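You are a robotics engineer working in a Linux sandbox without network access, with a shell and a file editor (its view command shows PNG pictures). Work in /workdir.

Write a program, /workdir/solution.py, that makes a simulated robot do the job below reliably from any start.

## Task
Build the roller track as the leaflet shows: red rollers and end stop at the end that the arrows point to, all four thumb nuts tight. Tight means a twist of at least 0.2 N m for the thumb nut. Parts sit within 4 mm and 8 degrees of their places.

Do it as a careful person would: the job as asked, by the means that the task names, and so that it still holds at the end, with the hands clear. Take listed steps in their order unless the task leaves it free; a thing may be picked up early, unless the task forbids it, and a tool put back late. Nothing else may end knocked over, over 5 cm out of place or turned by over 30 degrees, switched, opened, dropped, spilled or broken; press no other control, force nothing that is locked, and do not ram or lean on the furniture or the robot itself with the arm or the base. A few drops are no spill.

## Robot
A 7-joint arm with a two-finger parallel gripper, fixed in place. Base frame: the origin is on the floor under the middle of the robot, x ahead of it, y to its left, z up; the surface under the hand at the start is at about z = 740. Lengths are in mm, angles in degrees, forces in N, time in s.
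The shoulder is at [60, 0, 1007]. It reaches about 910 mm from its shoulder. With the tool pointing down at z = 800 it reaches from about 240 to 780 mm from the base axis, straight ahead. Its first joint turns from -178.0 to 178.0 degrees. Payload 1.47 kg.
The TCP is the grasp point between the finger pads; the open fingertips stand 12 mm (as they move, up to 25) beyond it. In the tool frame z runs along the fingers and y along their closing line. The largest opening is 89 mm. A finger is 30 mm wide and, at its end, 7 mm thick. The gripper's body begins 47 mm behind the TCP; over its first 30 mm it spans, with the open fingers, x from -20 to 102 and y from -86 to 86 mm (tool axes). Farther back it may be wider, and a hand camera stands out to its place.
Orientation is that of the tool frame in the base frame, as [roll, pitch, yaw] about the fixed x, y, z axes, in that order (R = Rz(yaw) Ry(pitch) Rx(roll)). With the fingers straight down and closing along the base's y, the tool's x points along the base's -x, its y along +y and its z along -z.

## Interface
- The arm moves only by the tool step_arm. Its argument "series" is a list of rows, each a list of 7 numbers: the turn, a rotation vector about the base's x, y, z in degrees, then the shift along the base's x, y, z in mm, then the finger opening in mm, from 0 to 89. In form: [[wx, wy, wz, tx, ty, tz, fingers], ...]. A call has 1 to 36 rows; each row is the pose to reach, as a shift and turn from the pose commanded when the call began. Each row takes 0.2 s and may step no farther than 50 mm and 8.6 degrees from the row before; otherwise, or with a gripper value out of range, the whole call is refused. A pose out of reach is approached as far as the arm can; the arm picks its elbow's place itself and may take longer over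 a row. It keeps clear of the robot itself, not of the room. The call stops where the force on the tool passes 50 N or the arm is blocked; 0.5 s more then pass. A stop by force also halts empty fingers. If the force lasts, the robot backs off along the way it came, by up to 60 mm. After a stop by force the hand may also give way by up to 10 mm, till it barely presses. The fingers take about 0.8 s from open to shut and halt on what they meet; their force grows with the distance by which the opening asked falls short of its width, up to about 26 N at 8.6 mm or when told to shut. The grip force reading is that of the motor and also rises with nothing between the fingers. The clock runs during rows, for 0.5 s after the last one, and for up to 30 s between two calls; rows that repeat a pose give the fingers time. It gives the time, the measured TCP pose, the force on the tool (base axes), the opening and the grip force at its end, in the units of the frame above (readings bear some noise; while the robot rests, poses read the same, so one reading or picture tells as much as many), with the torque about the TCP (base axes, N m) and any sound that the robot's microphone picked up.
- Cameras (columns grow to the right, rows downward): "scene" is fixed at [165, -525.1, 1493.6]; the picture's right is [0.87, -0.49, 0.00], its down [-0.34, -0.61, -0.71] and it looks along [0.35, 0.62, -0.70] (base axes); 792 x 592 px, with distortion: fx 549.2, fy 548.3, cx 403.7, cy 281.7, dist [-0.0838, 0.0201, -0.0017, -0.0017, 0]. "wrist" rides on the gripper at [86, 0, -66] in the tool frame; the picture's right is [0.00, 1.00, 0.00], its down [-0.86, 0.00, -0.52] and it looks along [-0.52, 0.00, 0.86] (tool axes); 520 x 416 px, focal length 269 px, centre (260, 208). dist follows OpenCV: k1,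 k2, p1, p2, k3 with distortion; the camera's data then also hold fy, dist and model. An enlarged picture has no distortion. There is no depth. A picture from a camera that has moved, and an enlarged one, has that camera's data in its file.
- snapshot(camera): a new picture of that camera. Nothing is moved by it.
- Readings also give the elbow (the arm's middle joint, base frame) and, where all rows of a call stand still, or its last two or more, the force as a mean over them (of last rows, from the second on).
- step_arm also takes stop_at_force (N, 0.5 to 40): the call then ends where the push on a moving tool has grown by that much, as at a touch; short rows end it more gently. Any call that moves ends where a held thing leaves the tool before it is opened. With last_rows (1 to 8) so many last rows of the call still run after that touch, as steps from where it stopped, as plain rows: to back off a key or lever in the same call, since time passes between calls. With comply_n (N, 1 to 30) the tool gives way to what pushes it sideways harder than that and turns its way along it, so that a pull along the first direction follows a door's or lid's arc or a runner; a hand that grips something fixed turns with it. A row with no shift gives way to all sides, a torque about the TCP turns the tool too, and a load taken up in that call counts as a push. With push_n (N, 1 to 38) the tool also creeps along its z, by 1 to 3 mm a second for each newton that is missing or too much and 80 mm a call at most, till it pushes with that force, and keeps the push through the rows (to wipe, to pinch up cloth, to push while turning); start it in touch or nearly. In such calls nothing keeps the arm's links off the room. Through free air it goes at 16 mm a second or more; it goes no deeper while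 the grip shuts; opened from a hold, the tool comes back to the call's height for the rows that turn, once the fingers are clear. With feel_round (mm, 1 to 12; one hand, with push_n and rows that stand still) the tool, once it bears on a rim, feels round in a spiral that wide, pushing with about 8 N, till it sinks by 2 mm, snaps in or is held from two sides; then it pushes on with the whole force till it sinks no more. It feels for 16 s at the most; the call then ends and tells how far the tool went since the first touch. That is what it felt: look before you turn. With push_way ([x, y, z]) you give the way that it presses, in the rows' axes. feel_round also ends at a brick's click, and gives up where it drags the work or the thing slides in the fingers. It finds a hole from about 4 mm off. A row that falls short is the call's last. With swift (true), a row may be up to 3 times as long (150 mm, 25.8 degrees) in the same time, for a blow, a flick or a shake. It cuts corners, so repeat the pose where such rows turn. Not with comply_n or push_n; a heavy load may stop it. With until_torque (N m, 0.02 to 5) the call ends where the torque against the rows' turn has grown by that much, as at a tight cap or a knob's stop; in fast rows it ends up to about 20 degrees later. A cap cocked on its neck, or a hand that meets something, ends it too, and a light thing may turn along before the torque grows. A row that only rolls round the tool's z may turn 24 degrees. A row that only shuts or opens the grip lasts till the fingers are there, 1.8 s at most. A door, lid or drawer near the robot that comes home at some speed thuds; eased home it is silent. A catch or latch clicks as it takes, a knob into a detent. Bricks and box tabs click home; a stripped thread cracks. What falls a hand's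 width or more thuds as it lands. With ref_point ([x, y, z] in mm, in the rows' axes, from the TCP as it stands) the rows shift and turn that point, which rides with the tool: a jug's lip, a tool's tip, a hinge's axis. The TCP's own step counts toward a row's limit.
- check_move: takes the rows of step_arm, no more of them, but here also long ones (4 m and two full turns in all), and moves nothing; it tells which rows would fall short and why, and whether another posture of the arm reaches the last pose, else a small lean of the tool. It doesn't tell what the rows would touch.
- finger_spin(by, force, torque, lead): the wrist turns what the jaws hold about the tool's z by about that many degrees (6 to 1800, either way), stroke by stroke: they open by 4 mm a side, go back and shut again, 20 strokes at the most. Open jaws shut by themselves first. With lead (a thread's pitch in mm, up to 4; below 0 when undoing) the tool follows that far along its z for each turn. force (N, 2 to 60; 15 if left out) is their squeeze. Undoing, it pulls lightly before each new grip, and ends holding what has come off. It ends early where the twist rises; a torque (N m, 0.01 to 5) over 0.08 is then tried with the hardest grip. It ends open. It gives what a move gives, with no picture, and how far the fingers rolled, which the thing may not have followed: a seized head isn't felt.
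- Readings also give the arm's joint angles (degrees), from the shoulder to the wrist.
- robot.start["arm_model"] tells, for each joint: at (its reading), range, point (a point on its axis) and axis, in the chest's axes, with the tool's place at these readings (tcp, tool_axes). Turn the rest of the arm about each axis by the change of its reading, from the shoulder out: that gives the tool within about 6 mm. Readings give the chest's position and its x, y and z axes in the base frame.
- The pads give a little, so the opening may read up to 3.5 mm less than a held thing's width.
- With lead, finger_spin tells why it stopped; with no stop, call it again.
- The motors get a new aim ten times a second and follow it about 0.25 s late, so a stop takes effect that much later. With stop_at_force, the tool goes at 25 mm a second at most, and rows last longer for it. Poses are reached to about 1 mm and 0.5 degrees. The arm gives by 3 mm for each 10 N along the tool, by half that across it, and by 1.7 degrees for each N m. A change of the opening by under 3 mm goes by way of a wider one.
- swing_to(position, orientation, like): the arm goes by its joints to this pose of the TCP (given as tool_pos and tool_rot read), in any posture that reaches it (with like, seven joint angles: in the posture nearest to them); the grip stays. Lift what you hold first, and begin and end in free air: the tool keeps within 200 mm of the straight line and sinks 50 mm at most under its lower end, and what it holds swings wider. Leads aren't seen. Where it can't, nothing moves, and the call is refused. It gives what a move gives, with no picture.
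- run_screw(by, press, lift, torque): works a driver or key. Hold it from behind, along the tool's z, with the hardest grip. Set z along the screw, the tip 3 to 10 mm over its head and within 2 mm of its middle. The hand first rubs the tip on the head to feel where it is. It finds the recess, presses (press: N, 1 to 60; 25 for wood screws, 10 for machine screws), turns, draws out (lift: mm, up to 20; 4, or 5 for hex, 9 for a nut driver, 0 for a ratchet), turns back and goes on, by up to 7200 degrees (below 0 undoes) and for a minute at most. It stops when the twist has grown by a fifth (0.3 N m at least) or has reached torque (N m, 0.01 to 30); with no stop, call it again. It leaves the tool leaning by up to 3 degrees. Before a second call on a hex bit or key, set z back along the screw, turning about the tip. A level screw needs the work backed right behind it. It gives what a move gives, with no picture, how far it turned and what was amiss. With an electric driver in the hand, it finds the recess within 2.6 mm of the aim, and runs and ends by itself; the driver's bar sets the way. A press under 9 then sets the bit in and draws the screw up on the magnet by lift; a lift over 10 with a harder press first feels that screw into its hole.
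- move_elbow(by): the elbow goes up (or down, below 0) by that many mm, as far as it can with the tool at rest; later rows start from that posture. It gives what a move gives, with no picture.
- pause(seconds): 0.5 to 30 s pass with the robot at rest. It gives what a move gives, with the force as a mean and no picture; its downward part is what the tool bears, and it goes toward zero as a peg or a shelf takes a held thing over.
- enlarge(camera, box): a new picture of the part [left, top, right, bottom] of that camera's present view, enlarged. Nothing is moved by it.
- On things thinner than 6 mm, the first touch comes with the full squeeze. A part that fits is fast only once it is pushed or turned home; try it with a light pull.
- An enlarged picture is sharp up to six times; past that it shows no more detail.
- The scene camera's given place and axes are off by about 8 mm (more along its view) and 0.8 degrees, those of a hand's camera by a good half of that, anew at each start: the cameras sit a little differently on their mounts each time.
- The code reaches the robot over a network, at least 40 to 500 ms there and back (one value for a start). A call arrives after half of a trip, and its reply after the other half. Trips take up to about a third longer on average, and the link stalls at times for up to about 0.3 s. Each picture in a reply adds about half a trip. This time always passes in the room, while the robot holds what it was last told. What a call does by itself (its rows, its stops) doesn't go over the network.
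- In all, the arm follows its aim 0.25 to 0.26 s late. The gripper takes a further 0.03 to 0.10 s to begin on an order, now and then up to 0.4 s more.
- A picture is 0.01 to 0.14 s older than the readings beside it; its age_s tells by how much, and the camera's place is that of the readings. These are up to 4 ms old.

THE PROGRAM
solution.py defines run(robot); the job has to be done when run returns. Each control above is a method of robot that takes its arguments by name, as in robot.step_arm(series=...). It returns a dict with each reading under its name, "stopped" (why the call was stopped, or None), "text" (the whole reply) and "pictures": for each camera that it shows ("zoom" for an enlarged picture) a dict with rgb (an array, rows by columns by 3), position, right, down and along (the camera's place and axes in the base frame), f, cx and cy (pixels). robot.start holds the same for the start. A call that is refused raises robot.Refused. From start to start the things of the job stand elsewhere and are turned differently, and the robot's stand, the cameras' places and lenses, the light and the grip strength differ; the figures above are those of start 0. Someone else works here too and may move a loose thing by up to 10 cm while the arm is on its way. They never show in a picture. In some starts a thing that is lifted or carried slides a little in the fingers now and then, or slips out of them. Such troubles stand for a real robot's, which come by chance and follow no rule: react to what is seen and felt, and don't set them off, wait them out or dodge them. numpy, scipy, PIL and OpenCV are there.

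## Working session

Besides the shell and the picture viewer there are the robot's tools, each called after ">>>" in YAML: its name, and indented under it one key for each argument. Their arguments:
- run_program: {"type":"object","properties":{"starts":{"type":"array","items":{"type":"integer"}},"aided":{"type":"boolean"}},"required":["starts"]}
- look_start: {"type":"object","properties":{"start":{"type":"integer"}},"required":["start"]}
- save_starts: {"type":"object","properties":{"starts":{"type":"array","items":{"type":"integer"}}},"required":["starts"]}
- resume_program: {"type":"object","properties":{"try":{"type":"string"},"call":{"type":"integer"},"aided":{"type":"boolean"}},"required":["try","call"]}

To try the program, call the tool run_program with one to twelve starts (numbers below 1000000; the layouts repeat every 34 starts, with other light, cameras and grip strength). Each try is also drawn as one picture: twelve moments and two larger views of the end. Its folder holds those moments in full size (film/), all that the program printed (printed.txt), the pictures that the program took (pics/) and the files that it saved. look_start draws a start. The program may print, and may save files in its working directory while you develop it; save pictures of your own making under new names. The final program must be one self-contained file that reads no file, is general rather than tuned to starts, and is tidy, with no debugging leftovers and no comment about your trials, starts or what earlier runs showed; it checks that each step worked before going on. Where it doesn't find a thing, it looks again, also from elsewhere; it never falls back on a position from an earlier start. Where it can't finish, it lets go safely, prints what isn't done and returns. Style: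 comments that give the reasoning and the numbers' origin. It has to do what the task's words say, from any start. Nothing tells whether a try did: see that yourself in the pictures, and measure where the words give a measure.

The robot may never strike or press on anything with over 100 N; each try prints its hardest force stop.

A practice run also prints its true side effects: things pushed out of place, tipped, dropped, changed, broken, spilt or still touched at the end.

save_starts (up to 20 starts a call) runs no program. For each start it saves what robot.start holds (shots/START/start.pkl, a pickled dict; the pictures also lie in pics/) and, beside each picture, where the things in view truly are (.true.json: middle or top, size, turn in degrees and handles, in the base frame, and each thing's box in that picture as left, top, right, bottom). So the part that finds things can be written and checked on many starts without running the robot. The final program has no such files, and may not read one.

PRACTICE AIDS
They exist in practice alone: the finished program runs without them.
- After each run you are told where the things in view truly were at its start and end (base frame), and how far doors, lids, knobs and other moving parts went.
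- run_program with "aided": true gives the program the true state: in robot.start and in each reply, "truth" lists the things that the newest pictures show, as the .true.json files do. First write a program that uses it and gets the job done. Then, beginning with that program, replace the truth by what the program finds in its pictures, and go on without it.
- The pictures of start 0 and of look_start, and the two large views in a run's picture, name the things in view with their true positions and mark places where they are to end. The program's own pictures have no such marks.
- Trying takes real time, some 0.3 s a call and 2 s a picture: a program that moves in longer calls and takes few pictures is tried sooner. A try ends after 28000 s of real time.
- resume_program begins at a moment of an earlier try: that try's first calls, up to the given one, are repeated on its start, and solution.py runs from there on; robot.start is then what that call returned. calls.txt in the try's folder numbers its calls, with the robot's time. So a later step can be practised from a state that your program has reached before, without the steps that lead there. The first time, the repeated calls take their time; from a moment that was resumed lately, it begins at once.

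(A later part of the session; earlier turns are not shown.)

>>> run_program:
  starts: [173,8,9,10]
  aided: true

```text
start 173: the program ran to its end; ended at 916 s after 508 calls; force stops 0; side effects: none; picture: runs/029_start173/film.png
truly, at the start (base frame, mm): track base middle [649.0, 136.0, 772.0], turned 100.0 degrees; notched rail middle [397.0, 323.0, 755.0], turned -90.0 degrees; guide bar middle [588.0, 422.0, 753.0], turned -4.0 degrees; notched rail middle [624.0, 359.0, 755.0], turned -4.0 degrees; guide bar middle [640.0, 505.0, 753.0], turned -1.0 degrees; plain roller middle [463.0, -204.0, 759.0], turned 9.0 degrees; plain roller middle [504.0, -197.0, 759.0], turned 9.0 degrees; plain roller middle [587.0, -183.0, 759.0], turned 9.0 degrees; plain roller middle [628.0, -177.0, 759.0], turned 9.0 degrees; plain roller middle [711.0, -163.0, 759.0], turned 9.0 degrees; plain roller middle [753.0, -157.0, 759.0], turned 9.0 degrees; brake roller middle [546.0, -190.0, 759.0], turned 9.0 degrees; brake roller middle [670.0, -170.0, 759.0], turned 9.0 degrees; end stop middle [433.0, 17.0, 750.0], turned 175.0 degrees; sensor bridge middle [482.0, 16.0, 765.0], turned -1.0 degrees; tray sensor middle [489.0, 115.0, 755.0], turned -147.0 degrees
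truly, at the end (base frame, mm): track base middle [649.0, 136.0, 772.0], turned 100.0 degrees; notched rail middle [656.0, 140.0, 759.0], turned -80.0 degrees; guide bar middle [588.0, 422.0, 753.0], turned -4.0 degrees; notched rail middle [624.0, 359.0, 755.0], turned -4.0 degrees; guide bar middle [640.0, 505.0, 753.0], turned -1.0 degrees; plain roller middle [463.0, -204.0, 759.0], turned 9.0 degrees; plain roller middle [504.0, -197.0, 759.0], turned 9.0 degrees; plain roller middle [587.0, -183.0, 759.0], turned 9.0 degrees; plain roller middle [628.0, -177.0, 759.0], turned 9.0 degrees; plain roller middle [711.0, -163.0, 759.0], turned 9.0 degrees; plain roller middle [753.0, -157.0, 759.0], turned 9.0 degrees; brake roller middle [546.0, -190.0, 759.0], turned 9.0 degrees; brake roller middle [670.0, -170.0, 759.0], turned 9.0 degrees; end stop middle [433.0, 17.0, 750.0], turned 175.0 degrees; sensor bridge middle [482.0, 16.0, 765.0], turned -1.0 degrees; tray sensor middle [489.0, 115.0, 755.0], turned -147.0 degrees
set 0 27:0(0.0,plate) 30:0(0.0,plate) 24:90(90.0,plate) 27:0(0.0,table) 30:0(0.0,plate) 24:0(0.0,plate) 27:0(0.0,plate) 30:0(0.0,plate) T: missed the notched rail

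start 8: the program ran to its end; ended at 1129 s after 566 calls; force stops 0; side effects: none; picture: runs/029_start8/film.png
truly, at the start (base frame, mm): track base middle [610.0, 106.0, 772.0], turned -83.0 degrees; notched rail middle [550.0, 320.0, 755.0], turned 0.0 degrees; guide bar middle [553.0, 420.0, 753.0], turned -1.0 degrees; notched rail middle [587.0, 366.0, 755.0], turned -5.0 degrees; guide bar middle [632.0, 472.0, 753.0], turned 4.0 degrees; plain roller middle [441.0, -196.0, 759.0], turned -14.0 degrees; plain roller middle [482.0, -206.0, 759.0], turned -14.0 degrees; plain roller middle [563.0, -226.0, 759.0], turned -14.0 degrees; plain roller middle [604.0, -236.0, 759.0], turned -14.0 degrees; plain roller middle [686.0, -257.0, 759.0], turned -14.0 degrees; plain roller middle [726.0, -267.0, 759.0], turned -14.0 degrees; brake roller middle [523.0, -216.0, 759.0], turned -14.0 degrees; brake roller middle [645.0, -247.0, 759.0], turned -14.0 degrees; end stop middle [360.0, 88.0, 750.0], turned 167.0 degrees; sensor bridge middle [460.0, -38.0, 765.0], turned -10.0 degrees; tray sensor middle [381.0, -79.0, 755.0], turned -90.0 degrees
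truly, at the end (base frame, mm): track base middle [610.0, 106.0, 772.0], turned -83.0 degrees; notched rail middle [599.0, 111.0, 765.0], turned -83.0 degrees; guide bar middle [553.0, 420.0, 753.0], turned -1.0 degrees; notched rail middle [587.0, 366.0, 755.0], turned -5.0 degrees; guide bar middle [632.0, 472.0, 753.0], turned 4.0 degrees; plain roller middle [441.0, -196.0, 759.0], turned -14.0 degrees; plain roller middle [482.0, -206.0, 759.0], turned -14.0 degrees; plain roller middle [563.0, -226.0, 759.0], turned -14.0 degrees; plain roller middle [604.0, -236.0, 759.0], turned -14.0 degrees; plain roller middle [686.0, -257.0, 759.0], turned -14.0 degrees; plain roller middle [726.0, -267.0, 759.0], turned -14.0 degrees; brake roller middle [523.0, -216.0, 759.0], turned -14.0 degrees; brake roller middle [645.0, -247.0, 759.0], turned -14.0 degrees; end stop middle [360.0, 88.0, 750.0], turned 167.0 degrees; sensor bridge middle [460.0, -38.0, 765.0], turned -10.0 degrees; tray sensor middle [381.0, -79.0, 755.0], turned -90.0 degrees
set 2 24:0(0.0,plate) 27:0(0.0,plate) 30:0(0.0,plate) 24:0(0.0,plate) 27:0(0.0,plate) 30:0(0.0,plate) 24:0(0.0,plate) 27:0(0.0,plate) 30:0(0.0,plate)

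start 9: the program ran to its end; ended at 963 s after 470 calls; force stops 0; side effects: none; picture: runs/029_start9/film.png
truly, at the start (base frame, mm): track base middle [522.0, -113.0, 772.0], turned -91.0 degrees; notched rail middle [500.0, 120.0, 755.0], turned 0.0 degrees; guide bar middle [472.0, 229.0, 753.0], turned 0.0 degrees; notched rail middle [520.0, 172.0, 755.0], turned -5.0 degrees; guide bar middle [492.0, 288.0, 753.0], turned 171.0 degrees; plain roller middle [386.0, -453.0, 759.0], turned 11.0 degrees; plain roller middle [427.0, -445.0, 759.0], turned 11.0 degrees; plain roller middle [510.0, -428.0, 759.0], turned 11.0 degrees; plain roller middle [551.0, -420.0, 759.0], turned 11.0 degrees; plain roller middle [633.0, -404.0, 759.0], turned 11.0 degrees; plain roller middle [675.0, -396.0, 759.0], turned 11.0 degrees; brake roller middle [469.0, -436.0, 759.0], turned 11.0 degrees; brake roller middle [592.0, -412.0, 759.0], turned 11.0 degrees; end stop middle [330.0, -205.0, 750.0], turned -6.0 degrees; sensor bridge middle [390.0, -245.0, 765.0], turned 6.0 degrees; tray sensor middle [650.0, -184.0, 755.0], turned -176.0 degrees
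truly, at the end (base frame, mm): track base middle [522.0, -113.0, 772.0], turned -91.0 degrees; notched rail middle [510.0, -139.0, 765.0], turned -91.0 degrees; guide bar middle [472.0, 229.0, 753.0], turned 0.0 degrees; notched rail middle [520.0, 172.0, 755.0], turned -5.0 degrees; guide bar middle [492.0, 288.0, 753.0], turned 171.0 degrees; plain roller middle [386.0, -453.0, 759.0], turned 11.0 degrees; plain roller middle [427.0, -445.0, 759.0], turned 11.0 degrees; plain roller middle [510.0, -428.0, 759.0], turned 11.0 degrees; plain roller middle [551.0, -420.0, 759.0], turned 11.0 degrees; plain roller middle [633.0, -404.0, 759.0], turned 11.0 degrees; plain roller middle [675.0, -396.0, 759.0], turned 11.0 degrees; brake roller middle [469.0, -436.0, 759.0], turned 11.0 degrees; brake roller middle [592.0, -412.0, 759.0], turned 11.0 degrees; end stop middle [330.0, -205.0, 750.0], turned -6.0 degrees; sensor bridge middle [390.0, -245.0, 765.0], turned 6.0 degrees; tray sensor middle [650.0, -184.0, 755.0], turned -176.0 degrees
set 1 T: the notched rail is not where it was T: stopped on the way up 27:90(90.0,plate) 30:0(0.0,table) 24:0(0.0,plate) 27:0(0.0,plate) 30:0(0.0,table) 24:0(0.0,plate) 27:0(0.0,plate)

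start 10: the program ran to its end; ended at 708 s after 365 calls; force stops 0; side effects: none; picture: runs/029_start10/film.png
truly, at the start (base frame, mm): track base middle [650.0, -50.0, 772.0], turned -90.0 degrees; notched rail middle [600.0, 170.0, 755.0], turned 0.0 degrees; guide bar middle [657.0, 260.0, 753.0], turned -3.0 degrees; notched rail middle [597.0, 215.0, 755.0], turned -1.0 degrees; guide bar middle [581.0, 321.0, 753.0], turned -7.0 degrees; plain roller middle [454.0, -308.0, 759.0], turned 1.0 degrees; plain roller middle [496.0, -307.0, 759.0], turned 1.0 degrees; plain roller middle [580.0, -306.0, 759.0], turned 1.0 degrees; plain roller middle [622.0, -305.0, 759.0], turned 1.0 degrees; plain roller middle [706.0, -304.0, 759.0], turned 1.0 degrees; plain roller middle [748.0, -303.0, 759.0], turned 1.0 degrees; brake roller middle [538.0, -307.0, 759.0], turned 1.0 degrees; brake roller middle [664.0, -305.0, 759.0], turned 1.0 degrees; end stop middle [419.0, -152.0, 750.0], turned -1.0 degrees; sensor bridge middle [516.0, -149.0, 765.0], turned -32.0 degrees; tray sensor middle [763.0, -16.0, 755.0], turned 58.0 degrees
truly, at the end (base frame, mm): track base middle [650.0, -50.0, 772.0], turned -90.0 degrees; notched rail middle [639.0, -459.0, 755.0], turned 0.0 degrees; guide bar middle [657.0, 260.0, 753.0], turned -3.0 degrees; notched rail middle [597.0, 215.0, 755.0], turned -1.0 degrees; guide bar middle [581.0, 321.0, 753.0], turned -7.0 degrees; plain roller middle [454.0, -306.0, 759.0], turned 3.0 degrees; plain roller middle [496.0, -304.0, 759.0], turned 3.0 degrees; plain roller middle [580.0, -300.0, 759.0], turned 3.0 degrees; plain roller middle [622.0, -298.0, 759.0], turned 3.0 degrees; plain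 roller middle [706.0, -295.0, 759.0], turned 3.0 degrees; plain roller middle [748.0, -293.0, 759.0], turned 3.0 degrees; brake roller middle [538.0, -302.0, 759.0], turned 3.0 degrees; brake roller middle [664.0, -296.0, 759.0], turned 3.0 degrees; end stop middle [419.0, -152.0, 750.0], turned -1.0 degrees; sensor bridge middle [516.0, -149.0, 765.0], turned -32.0 degrees; tray sensor middle [763.0, -16.0, 755.0], turned 58.0 degrees
set 3 27:90(90.0,plate) 30:0(0.0,plate) 24:0(0.0,plate) T: stopped on the way 30:90(90.0,plate) 24:0(0.0,table) T: the notched rail is not where it was 30:90(90.0,plate) 24:0(0.0,table)
```

```bash
cd /workdir && ls && ls dev src && wc -l src/*.py && cat dev/build.py dev/mk.py dev/sol_slip.py dev/rec.sh
```

```text
dev
pics
runs
shots
solution.py
src
src_v3
start0
dev:
__pycache__
basic.py
build.py
core.py
dimfit.py
ends.py
ev.py
exam.py
exam_all.py
final.py
hooks.py
lg.sh
mk.py
moves.py
pics.py
rec.sh
replay.py
sheet.py
sol_drill.py
sol_drill2.py
sol_drop.py
sol_feel.py
sol_main.py
sol_roll.py
sol_seq.py
sol_slip.py
tr.sh
vis.py

src:
__pycache__
p1_geom.py
p2_shapes.py
p3_vision.py
p4_arm.py
p5_bench.py
p6_right.py
p7_job.py
   115 src/p1_geom.py
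   304 src/p2_shapes.py
   448 src/p3_vision.py
    91 src/p4_arm.py
   338 src/p5_bench.py
   210 src/p6_right.py
   509 src/p7_job.py
  2015 total
import glob,sys,re
src='\n\n'.join(open(f).read().rstrip()+'\n' for f in sorted(glob.glob('/workdir/src/p*.py')))
open('/workdir/dev/core.py','w').write(src+'\n\n'+open('/workdir/dev/hooks.py').read())
final=''.join(l.replace('#fin ','') for l in src.splitlines(True) if not l.rstrip().endswith('#dbg'))
compile(final,'final','exec'); assert not re.search(r'\b(DEV|log\((?![a-z(])|keep\(|save_state)',final.replace('np.log(','')), 'debug left'
open('/workdir/dev/final.py','w').write(final)
# mk.py [cap] : self-contained, logging solution.py
import sys,subprocess
subprocess.check_call(['python3','/workdir/dev/build.py'])
s=open('/workdir/dev/core.py').read()
s+="""
_run = run
DEV['cap'] = %d
def run(robot):
    import traceback
    try:
        _run(Recorder(robot))
    except Exception as e:
        log(traceback.format_exc()); print('crashed', traceback.format_exc()[-600:])
""" % (int(sys.argv[1]) if len(sys.argv)>1 else 900)
open('/workdir/solution.py','w').write(s)
import sys
sys.path.insert(0, '/workdir/dev')
import core, traceback, zlib
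from core import *
DEV['quick'] = True; DEV['cap'] = 1000
_init, _swing = Bench.__init__, Arm.swing
def init(self, robot):
    _init(self, robot); DEV['job'] = self
def swing(self, start, joints, goal):
    job = DEV['job']; plan = DEV['plan']; k = len(job.mounted)
    if not job.held or k not in plan or sys._getframe(2).f_code.co_name != 'offer':
        return _swing(self, start, joints, goal)
    f, tilt = plan.pop(k)
    poses = self.kinematics.way(start, joints, 3.5)
    n = max(1, int(round(f * (len(poses) - 1))))
    if n > 12: self.swing_ok = _swing(self, start, start + (joints - start) * (n - 4) / (len(poses) - 1), poses[n - 4]); poses = poses[n - 4:]; n = 4
    seq = poses[1:n + 1] + (poses[n + 1:] + [poses[-1]] * 3)[:3]
    rows = [np.r_[turn_of(p @ inv(self.aim)), p[:3, 3] - self.aim[:3, 3]] for p in seq]
    log('INJECT', job.held.shape.name, f, poses[n][:3, 3], 'in base', apply(inv(job.base), poses[n][:3, 3]), DEV['n'])
    w = float(job.width + 5)
    self.reading = self.robot.step_arm(series=np.c_[rows, [0] * (n - 1) + [w] * 4].tolist(), swift=True)
    self.aim = self.pose
    self.rows([np.zeros(6)], [0]); self.aim = self.pose
    return False
Bench.__init__, Arm.swing = init, swing
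def run(robot):
    rng = np.random.default_rng(zlib.crc32(np.asarray(robot.start['pictures']['scene']['rgb'])[::50, ::50].tobytes()))
    ks = [rng.integers(0, 2), rng.integers(10, 12), rng.integers(12, 16), rng.integers(16, 19)]
    DEV['plan'] = {int(k): (rng.uniform(0.25, 1.0), 0) for k in ks}
    rec = Recorder(robot); log('plan', DEV['plan'])
    try:
        core.run(rec)
    except Exception as e:
        log(traceback.format_exc()); print('crashed', traceback.format_exc()[-600:])
# rec.sh RUN a b : the recovery lines of a run
awk -v a=${2:-0} -v b=${3:-9999} '/^   #[0-9]+/{n=substr($1,2)+0} n>=a && n<=b' /workdir/runs/$1/dev.log | grep -E "^(=====|INJECT|pinch|spot|examine|check|set down|TROUBLE|leads|drag|grasp none)|left the|sound" | awk '/^=====/{h=$0; t=($(NF-4)=="tilt"||1); if ($0 ~ /tilt 0.00/) {p=0; next} else p=1} /^(INJECT|TROUBLE)/{p=1} p' | sed -e 's/ t [0-9.]* \[.*\] g / g /' | cut -c1-${4:-170}
```

```bash
cd /workdir && cat src/p1_geom.py src/p2_shapes.py
```

```text
import collections
import contextlib
import functools
import itertools
import time

import cv2
import numpy as np
from scipy import ndimage
from scipy.optimize import least_squares
from scipy.spatial import ConvexHull
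from scipy.spatial.transform import Rotation


def frame(at=(0, 0, 0), turn=(0, 0, 0)):
    """A 4 x 4 pose from a place and a rotation vector in degrees."""
    pose = np.eye(4)
    pose[:3, :3] = Rotation.from_rotvec(np.array(turn, float), degrees=True).as_matrix()
    pose[:3, 3] = at
    return pose


def flat(x, y, z, yaw=0.0):
    return frame((x, y, z), (0, 0, yaw))


def inv(pose):
    return np.linalg.inv(pose)


def apply(pose, points):
    return np.asarray(points, float) @ pose[:3, :3].T + pose[:3, 3]


def turn_of(pose):
    return Rotation.from_matrix(pose[:3, :3]).as_rotvec(degrees=True)


def yaw_of(pose):
    return np.degrees(np.arctan2(pose[1, 0], pose[0, 0]))


def tilt_of(pose):
    return np.degrees(np.arccos(np.clip(pose[2, 2], -1, 1)))


def raised(pose, by):
    return flat(0, 0, by) @ pose


def gap(a, b):
    """Distance (mm) and angle (degrees) between two poses."""
    return np.linalg.norm(a[:3, 3] - b[:3, 3]), np.linalg.norm(turn_of(inv(a) @ b))


DOWN = frame(turn=(180, 0, 0))
MOUNT = frame((86.3, 0, -66.35), (0, -31.15, 0)) @ frame(turn=(0, 0, 90))


class Kinematics:
    def __init__(self, start):
        model = start["arm_model"]
        chest = np.eye(4)
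        chest[:3, :3] = np.array(start["chest axes"]).T
        chest[:3, 3] = start["chest position"]
        self.at = np.array(model["at"])
        self.range = np.array(model["range"])
        self.points = apply(chest, model["point"])
        axes = np.array(model["axis"]) @ chest[:3, :3].T
        self.axes = axes / np.linalg.norm(axes, axis=1)[:, None]
        self.tool = np.eye(4)
        self.tool[:3, :3] = Rotation.from_matrix(chest[:3, :3] @ np.array(model["tool_axes"]).T).as_matrix()
        self.tool[:3, 3] = apply(chest, model["tcp"])
        self.shoulder = self.points[1]

    def forward(self, joints):
        turns = Rotation.from_rotvec(self.axes * (joints - self.at)[:, None], degrees=True).as_matrix()
        R, t = np.eye(3), np.zeros(3)
        axes, points = np.empty((7, 3)), np.empty((7, 3))
        for i, (turn, point) in enumerate(zip(turns, self.points)):
            axes[i], points[i] = R @ self.axes[i], R @ point + t
            R = R @ turn
            t = points[i] - R @ point
        pose = np.eye(4)
        pose[:3, :3], pose[:3, 3] = R @ self.tool[:3, :3], R @ self.tool[:3, 3] + t
        return pose, axes, points

    def way(self, a, b, step):
        """Tool poses from one posture to another, the joints turning by at most so many degrees."""
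        return [self.forward(joints)[0] for joints in np.linspace(a, b, int(np.abs(b - a).max() / step) + 2)]

    def posture(self, pose, stretch=42.0):
        x, y = pose[:2, 3] - self.shoulder[:2]
        bearing = np.degrees(np.arctan2(y, x))
        joints = np.array([bearing, 15, 0, 95, 0, 70, (bearing - yaw_of(pose) + 180) % 360 - 180])
        used = [0, 1, 3, 4, 5, 6]
        for _ in range(40):
            now, axes, points = self.forward(joints)
            error = np.r_[pose[:3, 3] - now[:3, 3], 200 * np.radians(turn_of(pose @ inv(now)))]
            if np.abs(error).max() < 0.2:
                joints[6] = (joints[6] + 180) % 360 - 180
                inside = (joints > self.range[:, 0] + 12) & (joints < self.range[:, 1] - 12)
                return joints if inside.all() and joints[3] >= stretch else None
            J = np.c_[np.cross(axes, now[:3, 3] - points), 200 * axes].T[:, used]
            step = np.degrees(np.linalg.solve(J.T @ J + 25 * np.eye(6), J.T @ error))
            joints[used] += step * min(1, 25 / np.abs(step).max())
            if joints[3] < stretch - 14:
                return None
        return None


def aimed(point, yaw, distance, slant):
    """Tool pose whose camera looks at a point, slant degrees off the vertical."""
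    camera = flat(*point, yaw) @ frame(turn=(0, slant - 31.15, 0)) @ DOWN @ frame(turn=turn_of(MOUNT)) @ frame((0, 0, -distance))
    return camera @ inv(MOUNT)
class Shape:
    """A part as the camera and the planner need it, in the part's own frame.

    Edge samples (point, tangent, tube radius) are fitted to pictures. Blocks and rods hide
    edges and are obstacles. Core points lie inside the part and must show its colour.
    """

    def __init__(self, name, colour):
        self.name, self.colour = name, colour
        self.edges = np.zeros((0, 7))
        self.blocks, self.rods = [], []

    def line(self, a, b, radius=0.0, spacing=4.0):
        a, b = np.array(a, float), np.array(b, float)
        length = np.linalg.norm(b - a)
        count = max(2, round(length / spacing))
        rows = [[*(a + (b - a) * (i + 1) / (count + 1)), *(b - a) / length, radius] for i in range(count)]
        self.edges = np.vstack([self.edges, rows])

    def outline(self, x0, x1, y0, y1, z, spacing=4.0):
        corners = [(x0, y0, z), (x1, y0, z), (x1, y1, z), (x0, y1, z)]
        for i in range(4):
            self.line(corners[i - 1], corners[i], spacing=spacing)

    def ring(self, centre, radius, axis=2, count=24):
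        u, v = np.eye(3)[(axis + 1) % 3], np.eye(3)[(axis + 2) % 3]
        t = np.arange(count)[:, None] * 2 * np.pi / count
        points = np.array(centre) + radius * (np.cos(t) * u + np.sin(t) * v)
        self.edges = np.vstack([self.edges, np.c_[points, np.cos(t) * v - np.sin(t) * u, np.zeros(count)]])

    def rod(self, a, b, radius, spacing=3.0):
        self.rods.append((np.array(a, float), np.array(b, float), radius))
        for side in (-1, 1):
            self.line(a, b, side * radius, spacing)

    def block(self, low, high, top=True, bottom=True, uprights=True, spacing=4.0):
        self.blocks.append((np.array(low, float), np.array(high, float)))
        for z, wanted in ((high[2], top), (low[2], bottom)):
            if wanted:
                self.outline(low[0], high[0], low[1], high[1], z, spacing)
        if uprights:
            for x in (low[0], high[0]):
                for y in (low[1], high[1]):
                    self.line((x, y, low[2]), (x, y, high[2]))

    def finish(self, core=()):
        self.core = np.array(core, float)
        self.pieces = [box_edges(low, high) for low, high in self.blocks]
        for a, b, radius in self.rods:
            rim = np.roll(disc(radius, 0), np.abs(b - a).argmax() + 1, axis=1)
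            self.pieces.append(np.vstack([rim + centre for centre in np.linspace(a, b, int(np.linalg.norm(b - a) / 14) + 3)]))
        self.hull = np.vstack(self.pieces)
        self.low, self.high = self.hull.min(0), self.hull.max(0)
        self.corners = grid(*zip(self.low, self.high))
        return self

    def contour(self, eye):
        """The edge points; a rod's two side lines depend on where it is seen from."""
        points, tangents, radii = self.edges[:, :3], self.edges[:, 3:6], self.edges[:, 6:]
        side = np.cross(tangents, points - eye)
        return points + radii * side / (np.linalg.norm(side, axis=1, keepdims=True) + 1e-9)

    def hides(self, points, eye, grow):
        """Which points lie behind this shape, grown by so many mm, as seen from the eye."""
        rays = eye - points
        hidden = np.zeros(len(points), bool)
        with np.errstate(all="ignore"):
            for low, high in self.blocks:
                a, b = (low - grow - points) / rays, (high + grow - points) / rays
                hidden |= np.minimum(a, b).max(1).clip(0) < np.maximum(a, b).min(1).clip(max=1)
            for a, b, radius in self.rods:
                length = np.linalg.norm(b - a)
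                axis = (b - a) / length
                start, speed = (points - a) @ axis, rays @ axis
                q, d = points - a - start[:, None] * axis, rays - speed[:, None] * axis
                dd, qd = (d * d).sum(1), (q * d).sum(1)
                root = np.sqrt(qd * qd - dd * ((q * q).sum(1) - (radius + grow) ** 2))
                t0, t1 = (-grow - start) / speed, (length + grow - start) / speed
                enter = np.maximum((-qd - root) / dd, np.minimum(t0, t1))
                leave = np.minimum((-qd + root) / dd, np.maximum(t0, t1))
                hidden |= enter.clip(0) < leave.clip(max=1)
        return hidden

    def distance(self, points):
        """Distances of these points from the shape, below zero inside it."""
        beyond = [np.maximum(low - points, points - high) for low, high in self.blocks]
        for a, b, radius in self.rods:
            out = np.abs(points - (a + b) / 2)
            along = out @ (a != b) - np.linalg.norm(b - a) / 2
            beyond.append(np.c_[along, np.linalg.norm(out * (a == b), axis=1) - radius])
        return np.min([np.linalg.norm(out.clip(0), axis=1) + out.max(1).clip(max=0) for out in beyond], 0)


def clearance(a, a_pose, b, b_pose, enough):
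    """Distance between two shapes, but no more than enough."""
    least = enough
    for one, other, pose in ((a, b, inv(a_pose) @ b_pose), (b, a, inv(b_pose) @ a_pose)):
        corners = apply(pose, other.corners)
        if (corners.min(0) > one.high + enough).any() or (corners.max(0) < one.low - enough).any():
            return enough
        points = apply(pose, other.hull)
        points = points[((points > one.low - enough) & (points < one.high + enough)).all(1)]
        if len(points):
            least = min(least, one.distance(points).min())
    return least


def grid(xs, ys, zs):
    return np.stack(np.meshgrid(xs, ys, zs, indexing="ij"), -1).reshape(-1, 3).astype(float)


def box_edges(low, high, spacing=10.0):
    """Points along the twelve edges of a box."""
    ends = [(a, b) for a, b in zip(low, high)]
    lines = [np.linspace(a, b, int((b - a) / spacing) + 2) for a, b in ends]
    return np.vstack([grid(*[lines[j] if j == i else ends[j] for j in range(3)]) for i in range(3)])


def disc(radius, z):
    t = np.radians(np.arange(0, 360, 20))
    return np.c_[radius * np.cos(t), radius * np.sin(t), np.full(len(t), z)]


STUD_X, STUD_Y, STUD_TOP = 68.0, 47.0, 65.0
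PLATE_TOP, RAIL_TOP, BAR_TOP = 10.0, 40.0, 56.0
NOTCH_PITCH, AXLE_HEIGHT, PEG_X = 34.0, 31.0, 148.0


def make_base():
    shape = Shape("track base", "grey")
    shape.block((-169.2, -74.4, 0), (169.2, 74.4, PLATE_TOP), bottom=False, uprights=False, spacing=6)
    for y in (-65.5, 65.5):
        shape.line((-60, y - 3, PLATE_TOP), (-60, y + 3, PLATE_TOP))
        for side in (-1, 1):
            shape.line((-60, y + 3 * side, PLATE_TOP), (30, y + 3 * side, PLATE_TOP))
            shape.line((30, y + 7.5 * side, PLATE_TOP), (60.7, y, PLATE_TOP))
            shape.line((30, y + 7.5 * side, PLATE_TOP), (30, y + 3 * side, PLATE_TOP))
            stud = (side * STUD_X, np.sign(y) * STUD_Y)
            shape.rod((*stud, PLATE_TOP), (*stud, STUD_TOP - 1), 4)
            shape.ring((*stud, STUD_TOP), 2.9, count=10)
    return shape.finish(grid(np.arange(-160, 161, 10), np.arange(-55, 56, 11), [PLATE_TOP]))


def make_studs():
    shape = Shape("studs", "grey")
    for x, y in itertools.product((-STUD_X, STUD_X), (-STUD_Y, STUD_Y)):
        shape.rod((x, y, PLATE_TOP), (x, y, STUD_TOP), 4)
    return shape.finish()


def make_arrows():
    shape = Shape("arrows", "yellow")
    for y in (-65.5, 65.5):
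        shape.blocks.append((np.array([-60, y - 3, PLATE_TOP - 1]), np.array([30, y + 3, PLATE_TOP])))
        shape.blocks.append((np.array([30, y - 7.5, PLATE_TOP - 1]), np.array([61, y + 7.5, PLATE_TOP])))
    return shape.finish()


def make_rail():
    shape = Shape("notched rail", "black")
    shape.block((-159.8, -8.9, 0), (159.8, 8.9, 18), top=False, uprights=False, spacing=6)
    cuts = [-159.8] + [(i - 3.5) * NOTCH_PITCH + side * 5 for i in range(8) for side in (-1, 1)] + [159.8]
    for x0, x1 in zip(cuts[::2], cuts[1::2]):
        shape.block((x0, -8.9, 0), (x1, 8.9, 29.8), bottom=False, uprights=False)
    for side in (-1, 1):
        for z in (0, 29.8):
            shape.ring((side * STUD_X, 0, z), 4.8)
        for y in (-8.9, 8.9):
            shape.line((side * 159.8, y, 0), (side * 159.8, y, 30))
    return shape.finish(grid(np.arange(-155, 156, 5), [-4, 4], [14]))


def make_bar():
    shape = Shape("guide bar", "blue")
    shape.block((-159.8, -8.75, 0), (159.8, 8.75, 15.9), spacing=5)
    for side in (-1, 1):
        for z in (0, 15.9):
            shape.ring((side * STUD_X, 0, z), 4.6)
        shape.rod((side * PEG_X, 0, 16), (side * PEG_X, 0, 26), 3.9, 2)
    return shape.finish(grid(np.arange(-155, 156, 5), [-4, 4], [8]))


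def make_roller(name, colour):
    shape = Shape(name, colour)
    shape.rod((-34.7, 0, 0), (34.7, 0, 0), 11)
    for side in (-1, 1):
        shape.ring((side * 34.7, 0, 0), 11, axis=0, count=32)
        shape.ring((side * 36, 0, 0), 9.7, axis=0, count=32)
        shape.rod((side * 36, 0, 0), (side * 50.5, 0, 0), 3)
        shape.ring((side * 51, 0, 0), 2.6, axis=0, count=12)
    return shape.finish(grid(np.arange(-30, 31, 5), [-5, 0, 5], [0]))


def make_nut():
    shape = Shape("thumb nut", "brass")
    shape.rod((0, 0, 6), (0, 0, 15.9), 12.7, 2)
    shape.rod((0, 0, 0), (0, 0, 6), 8)
    shape.ring((0, 0, 15.9), 12.7, count=36)
    shape.ring((0, 0, 6), 12.7, count=36)
    shape.ring((0, 0, 15.9), 4.2, count=36)
    shape.ring((0, 0, 0), 7.9, count=24)
    shape.ring((0, 0, 0), 4.2, count=24)
    return shape.finish(disc(8.5, 13))


def make_sensor():
    shape = Shape("tray sensor", "yellow")
    shape.rod((0, 0, 10.3), (0, 0, 29.4), 11.9, 2)
    shape.rod((0, 0, 0), (0, 0, 10), 7.8)
    shape.ring((0, 0, 29.3), 11.7, count=24)
    shape.ring((0, 0, 10.6), 11.7, count=36)
    shape.ring((0, 0, 30), 3.1, count=20)
    shape.ring((0, 0, 0.5), 7.7, count=24)
    return shape.finish(disc(9.5, 20))


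def make_stop():
    shape = Shape("end stop", "orange")
    shape.block((-55.7, -9.8, 0), (55.7, 9.8, 19.7), spacing=3)
    for side in (-1, 1):
        shape.ring((side * STUD_Y, 0, 0), 5)
        # The rubber pads.
        for z in (3, 17):
            shape.line((-28, side * 11.9, z), (28, side * 11.9, z), spacing=3)
        for x in (-28, 28):
            shape.line((x, side * 11.9, 3), (x, side * 11.9, 17), spacing=3)
    shape.blocks.append((np.array([-28.0, -12, 3]), np.array([28.0, 12, 17])))
    return shape.finish(grid(np.arange(-50, 51, 5), [-5, 0, 5], [16]))


def make_bridge():
    shape = Shape("sensor bridge", "white")
    shape.block((-55.8, -13.8, 40), (55.8, 13.8, 49.7), bottom=False, spacing=3)
    shape.ring((0, 0, 49.7), 8.6, count=32)
    for side in (-1, 1):
        shape.line((-38, side * 13.8, 40), (38, side * 13.8, 40))
        x0, x1 = sorted((side * 38.2, side * 55.8))
        shape.block((x0, -13.8, 0), (x1, 13.8, 40), top=False)
        shape.ring((side * STUD_Y, 0, 0), 5)
    core = grid(np.arange(-50, 51, 5), [-8, 0, 8], [48])
    return shape.finish(core[np.abs(core[:, 0]) > 12])


def make_leaflet():
    """An A3 sheet that leans back by 30 degrees; x runs along its foot, y away from the reader."""
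    shape = Shape("leaflet", "paper")
    lean = np.tan(np.radians(30))
    shape.line((-210, 0, 0), (210, 0, 0), spacing=6)
    for x in (-210, 210):
        shape.line((x, 0, 0), (x, 120 * lean, 120))
    for z in range(0, 260, 20):
        shape.blocks.append((np.array([-210, z * lean + 3, z]), np.array([210, 190, z + 20.0])))
    return shape.finish([(x, z * lean, z) for x in range(-200, 201, 8) for z in (8, 14, 20, 26)])


def make_spools():
    """The stack of spools beside the leaflet's left edge, in the leaflet's frame, with room to spare."""
    shape = Shape("spools", "black")
    shape.block((-460, 30, 0), (-210, 280, 210))
    return shape.finish()


def make_rack():
    """The tray in which the rollers come: a thin floor, and two walls that carry their axles."""
    shape = Shape("roller rack", "black")
    shape.block((-168, -51, 0), (168, 51, 2))
    for y in (-51, 39):
        shape.block((-168, y, 0), (168, y + 12, 24.5))
    return shape.finish()


BASE, RAIL, BAR, NUT = make_base(), make_rail(), make_bar(), make_nut()
PLAIN, BRAKE = make_roller("plain roller", "steel"), make_roller("red roller", "red")
SENSOR, STOP, BRIDGE = make_sensor(), make_stop(), make_bridge()
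STUDS, ARROWS = make_studs(), make_arrows()
LEAFLET, SPOOLS, RACK = make_leaflet(), make_spools(), make_rack()
ROLLERS, ROUND = (PLAIN, BRAKE), (NUT, SENSOR)


def fingertip(opening):
    """How far the fingertips stand beyond the TCP; they swing on links."""
    return np.interp(opening, (0, 20, 30, 40, 60, 75, 89), (24.5, 25.2, 24.9, 24.0, 21.2, 17.5, 12.3))


def hand_boxes(opening):
    """Finger, its rib and its links, for each side, in the tool frame."""
    inner, tip = opening / 2, fingertip(opening)
    one = np.array([[(-15, inner, tip - 42), (15, inner + 7, tip)],
                    [(-10, inner + 7, tip - 42), (10, inner + 13, tip - 19)],
                    [(-18, inner - 1, tip - 60), (18, inner + 22, tip - 40)],
                    [(-20, inner - 3, -80), (20, inner + 45, tip - 60)]])
    return np.vstack([one, np.sort(one * (1, -1, 1), axis=1)])


@functools.lru_cache(maxsize=None)
def hand(opening):
    """Fingers, body, camera and wrist, in the tool frame."""
    shape = Shape("hand", "black")
    shape.blocks = list(hand_boxes(opening))
    for low, high in (((-22, -54, -80), (22, 54, -47)), ((-42, -56, -150), (42, 56, -77)),
                      ((60, -24, -115), (122, 24, -47)), ((0, -24, -135), (110, 24, -77)),
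                      ((-60, -60, -290), (60, 60, -150))):
        shape.block(low, high, top=False, bottom=False, uprights=False)
    return shape.finish()
```

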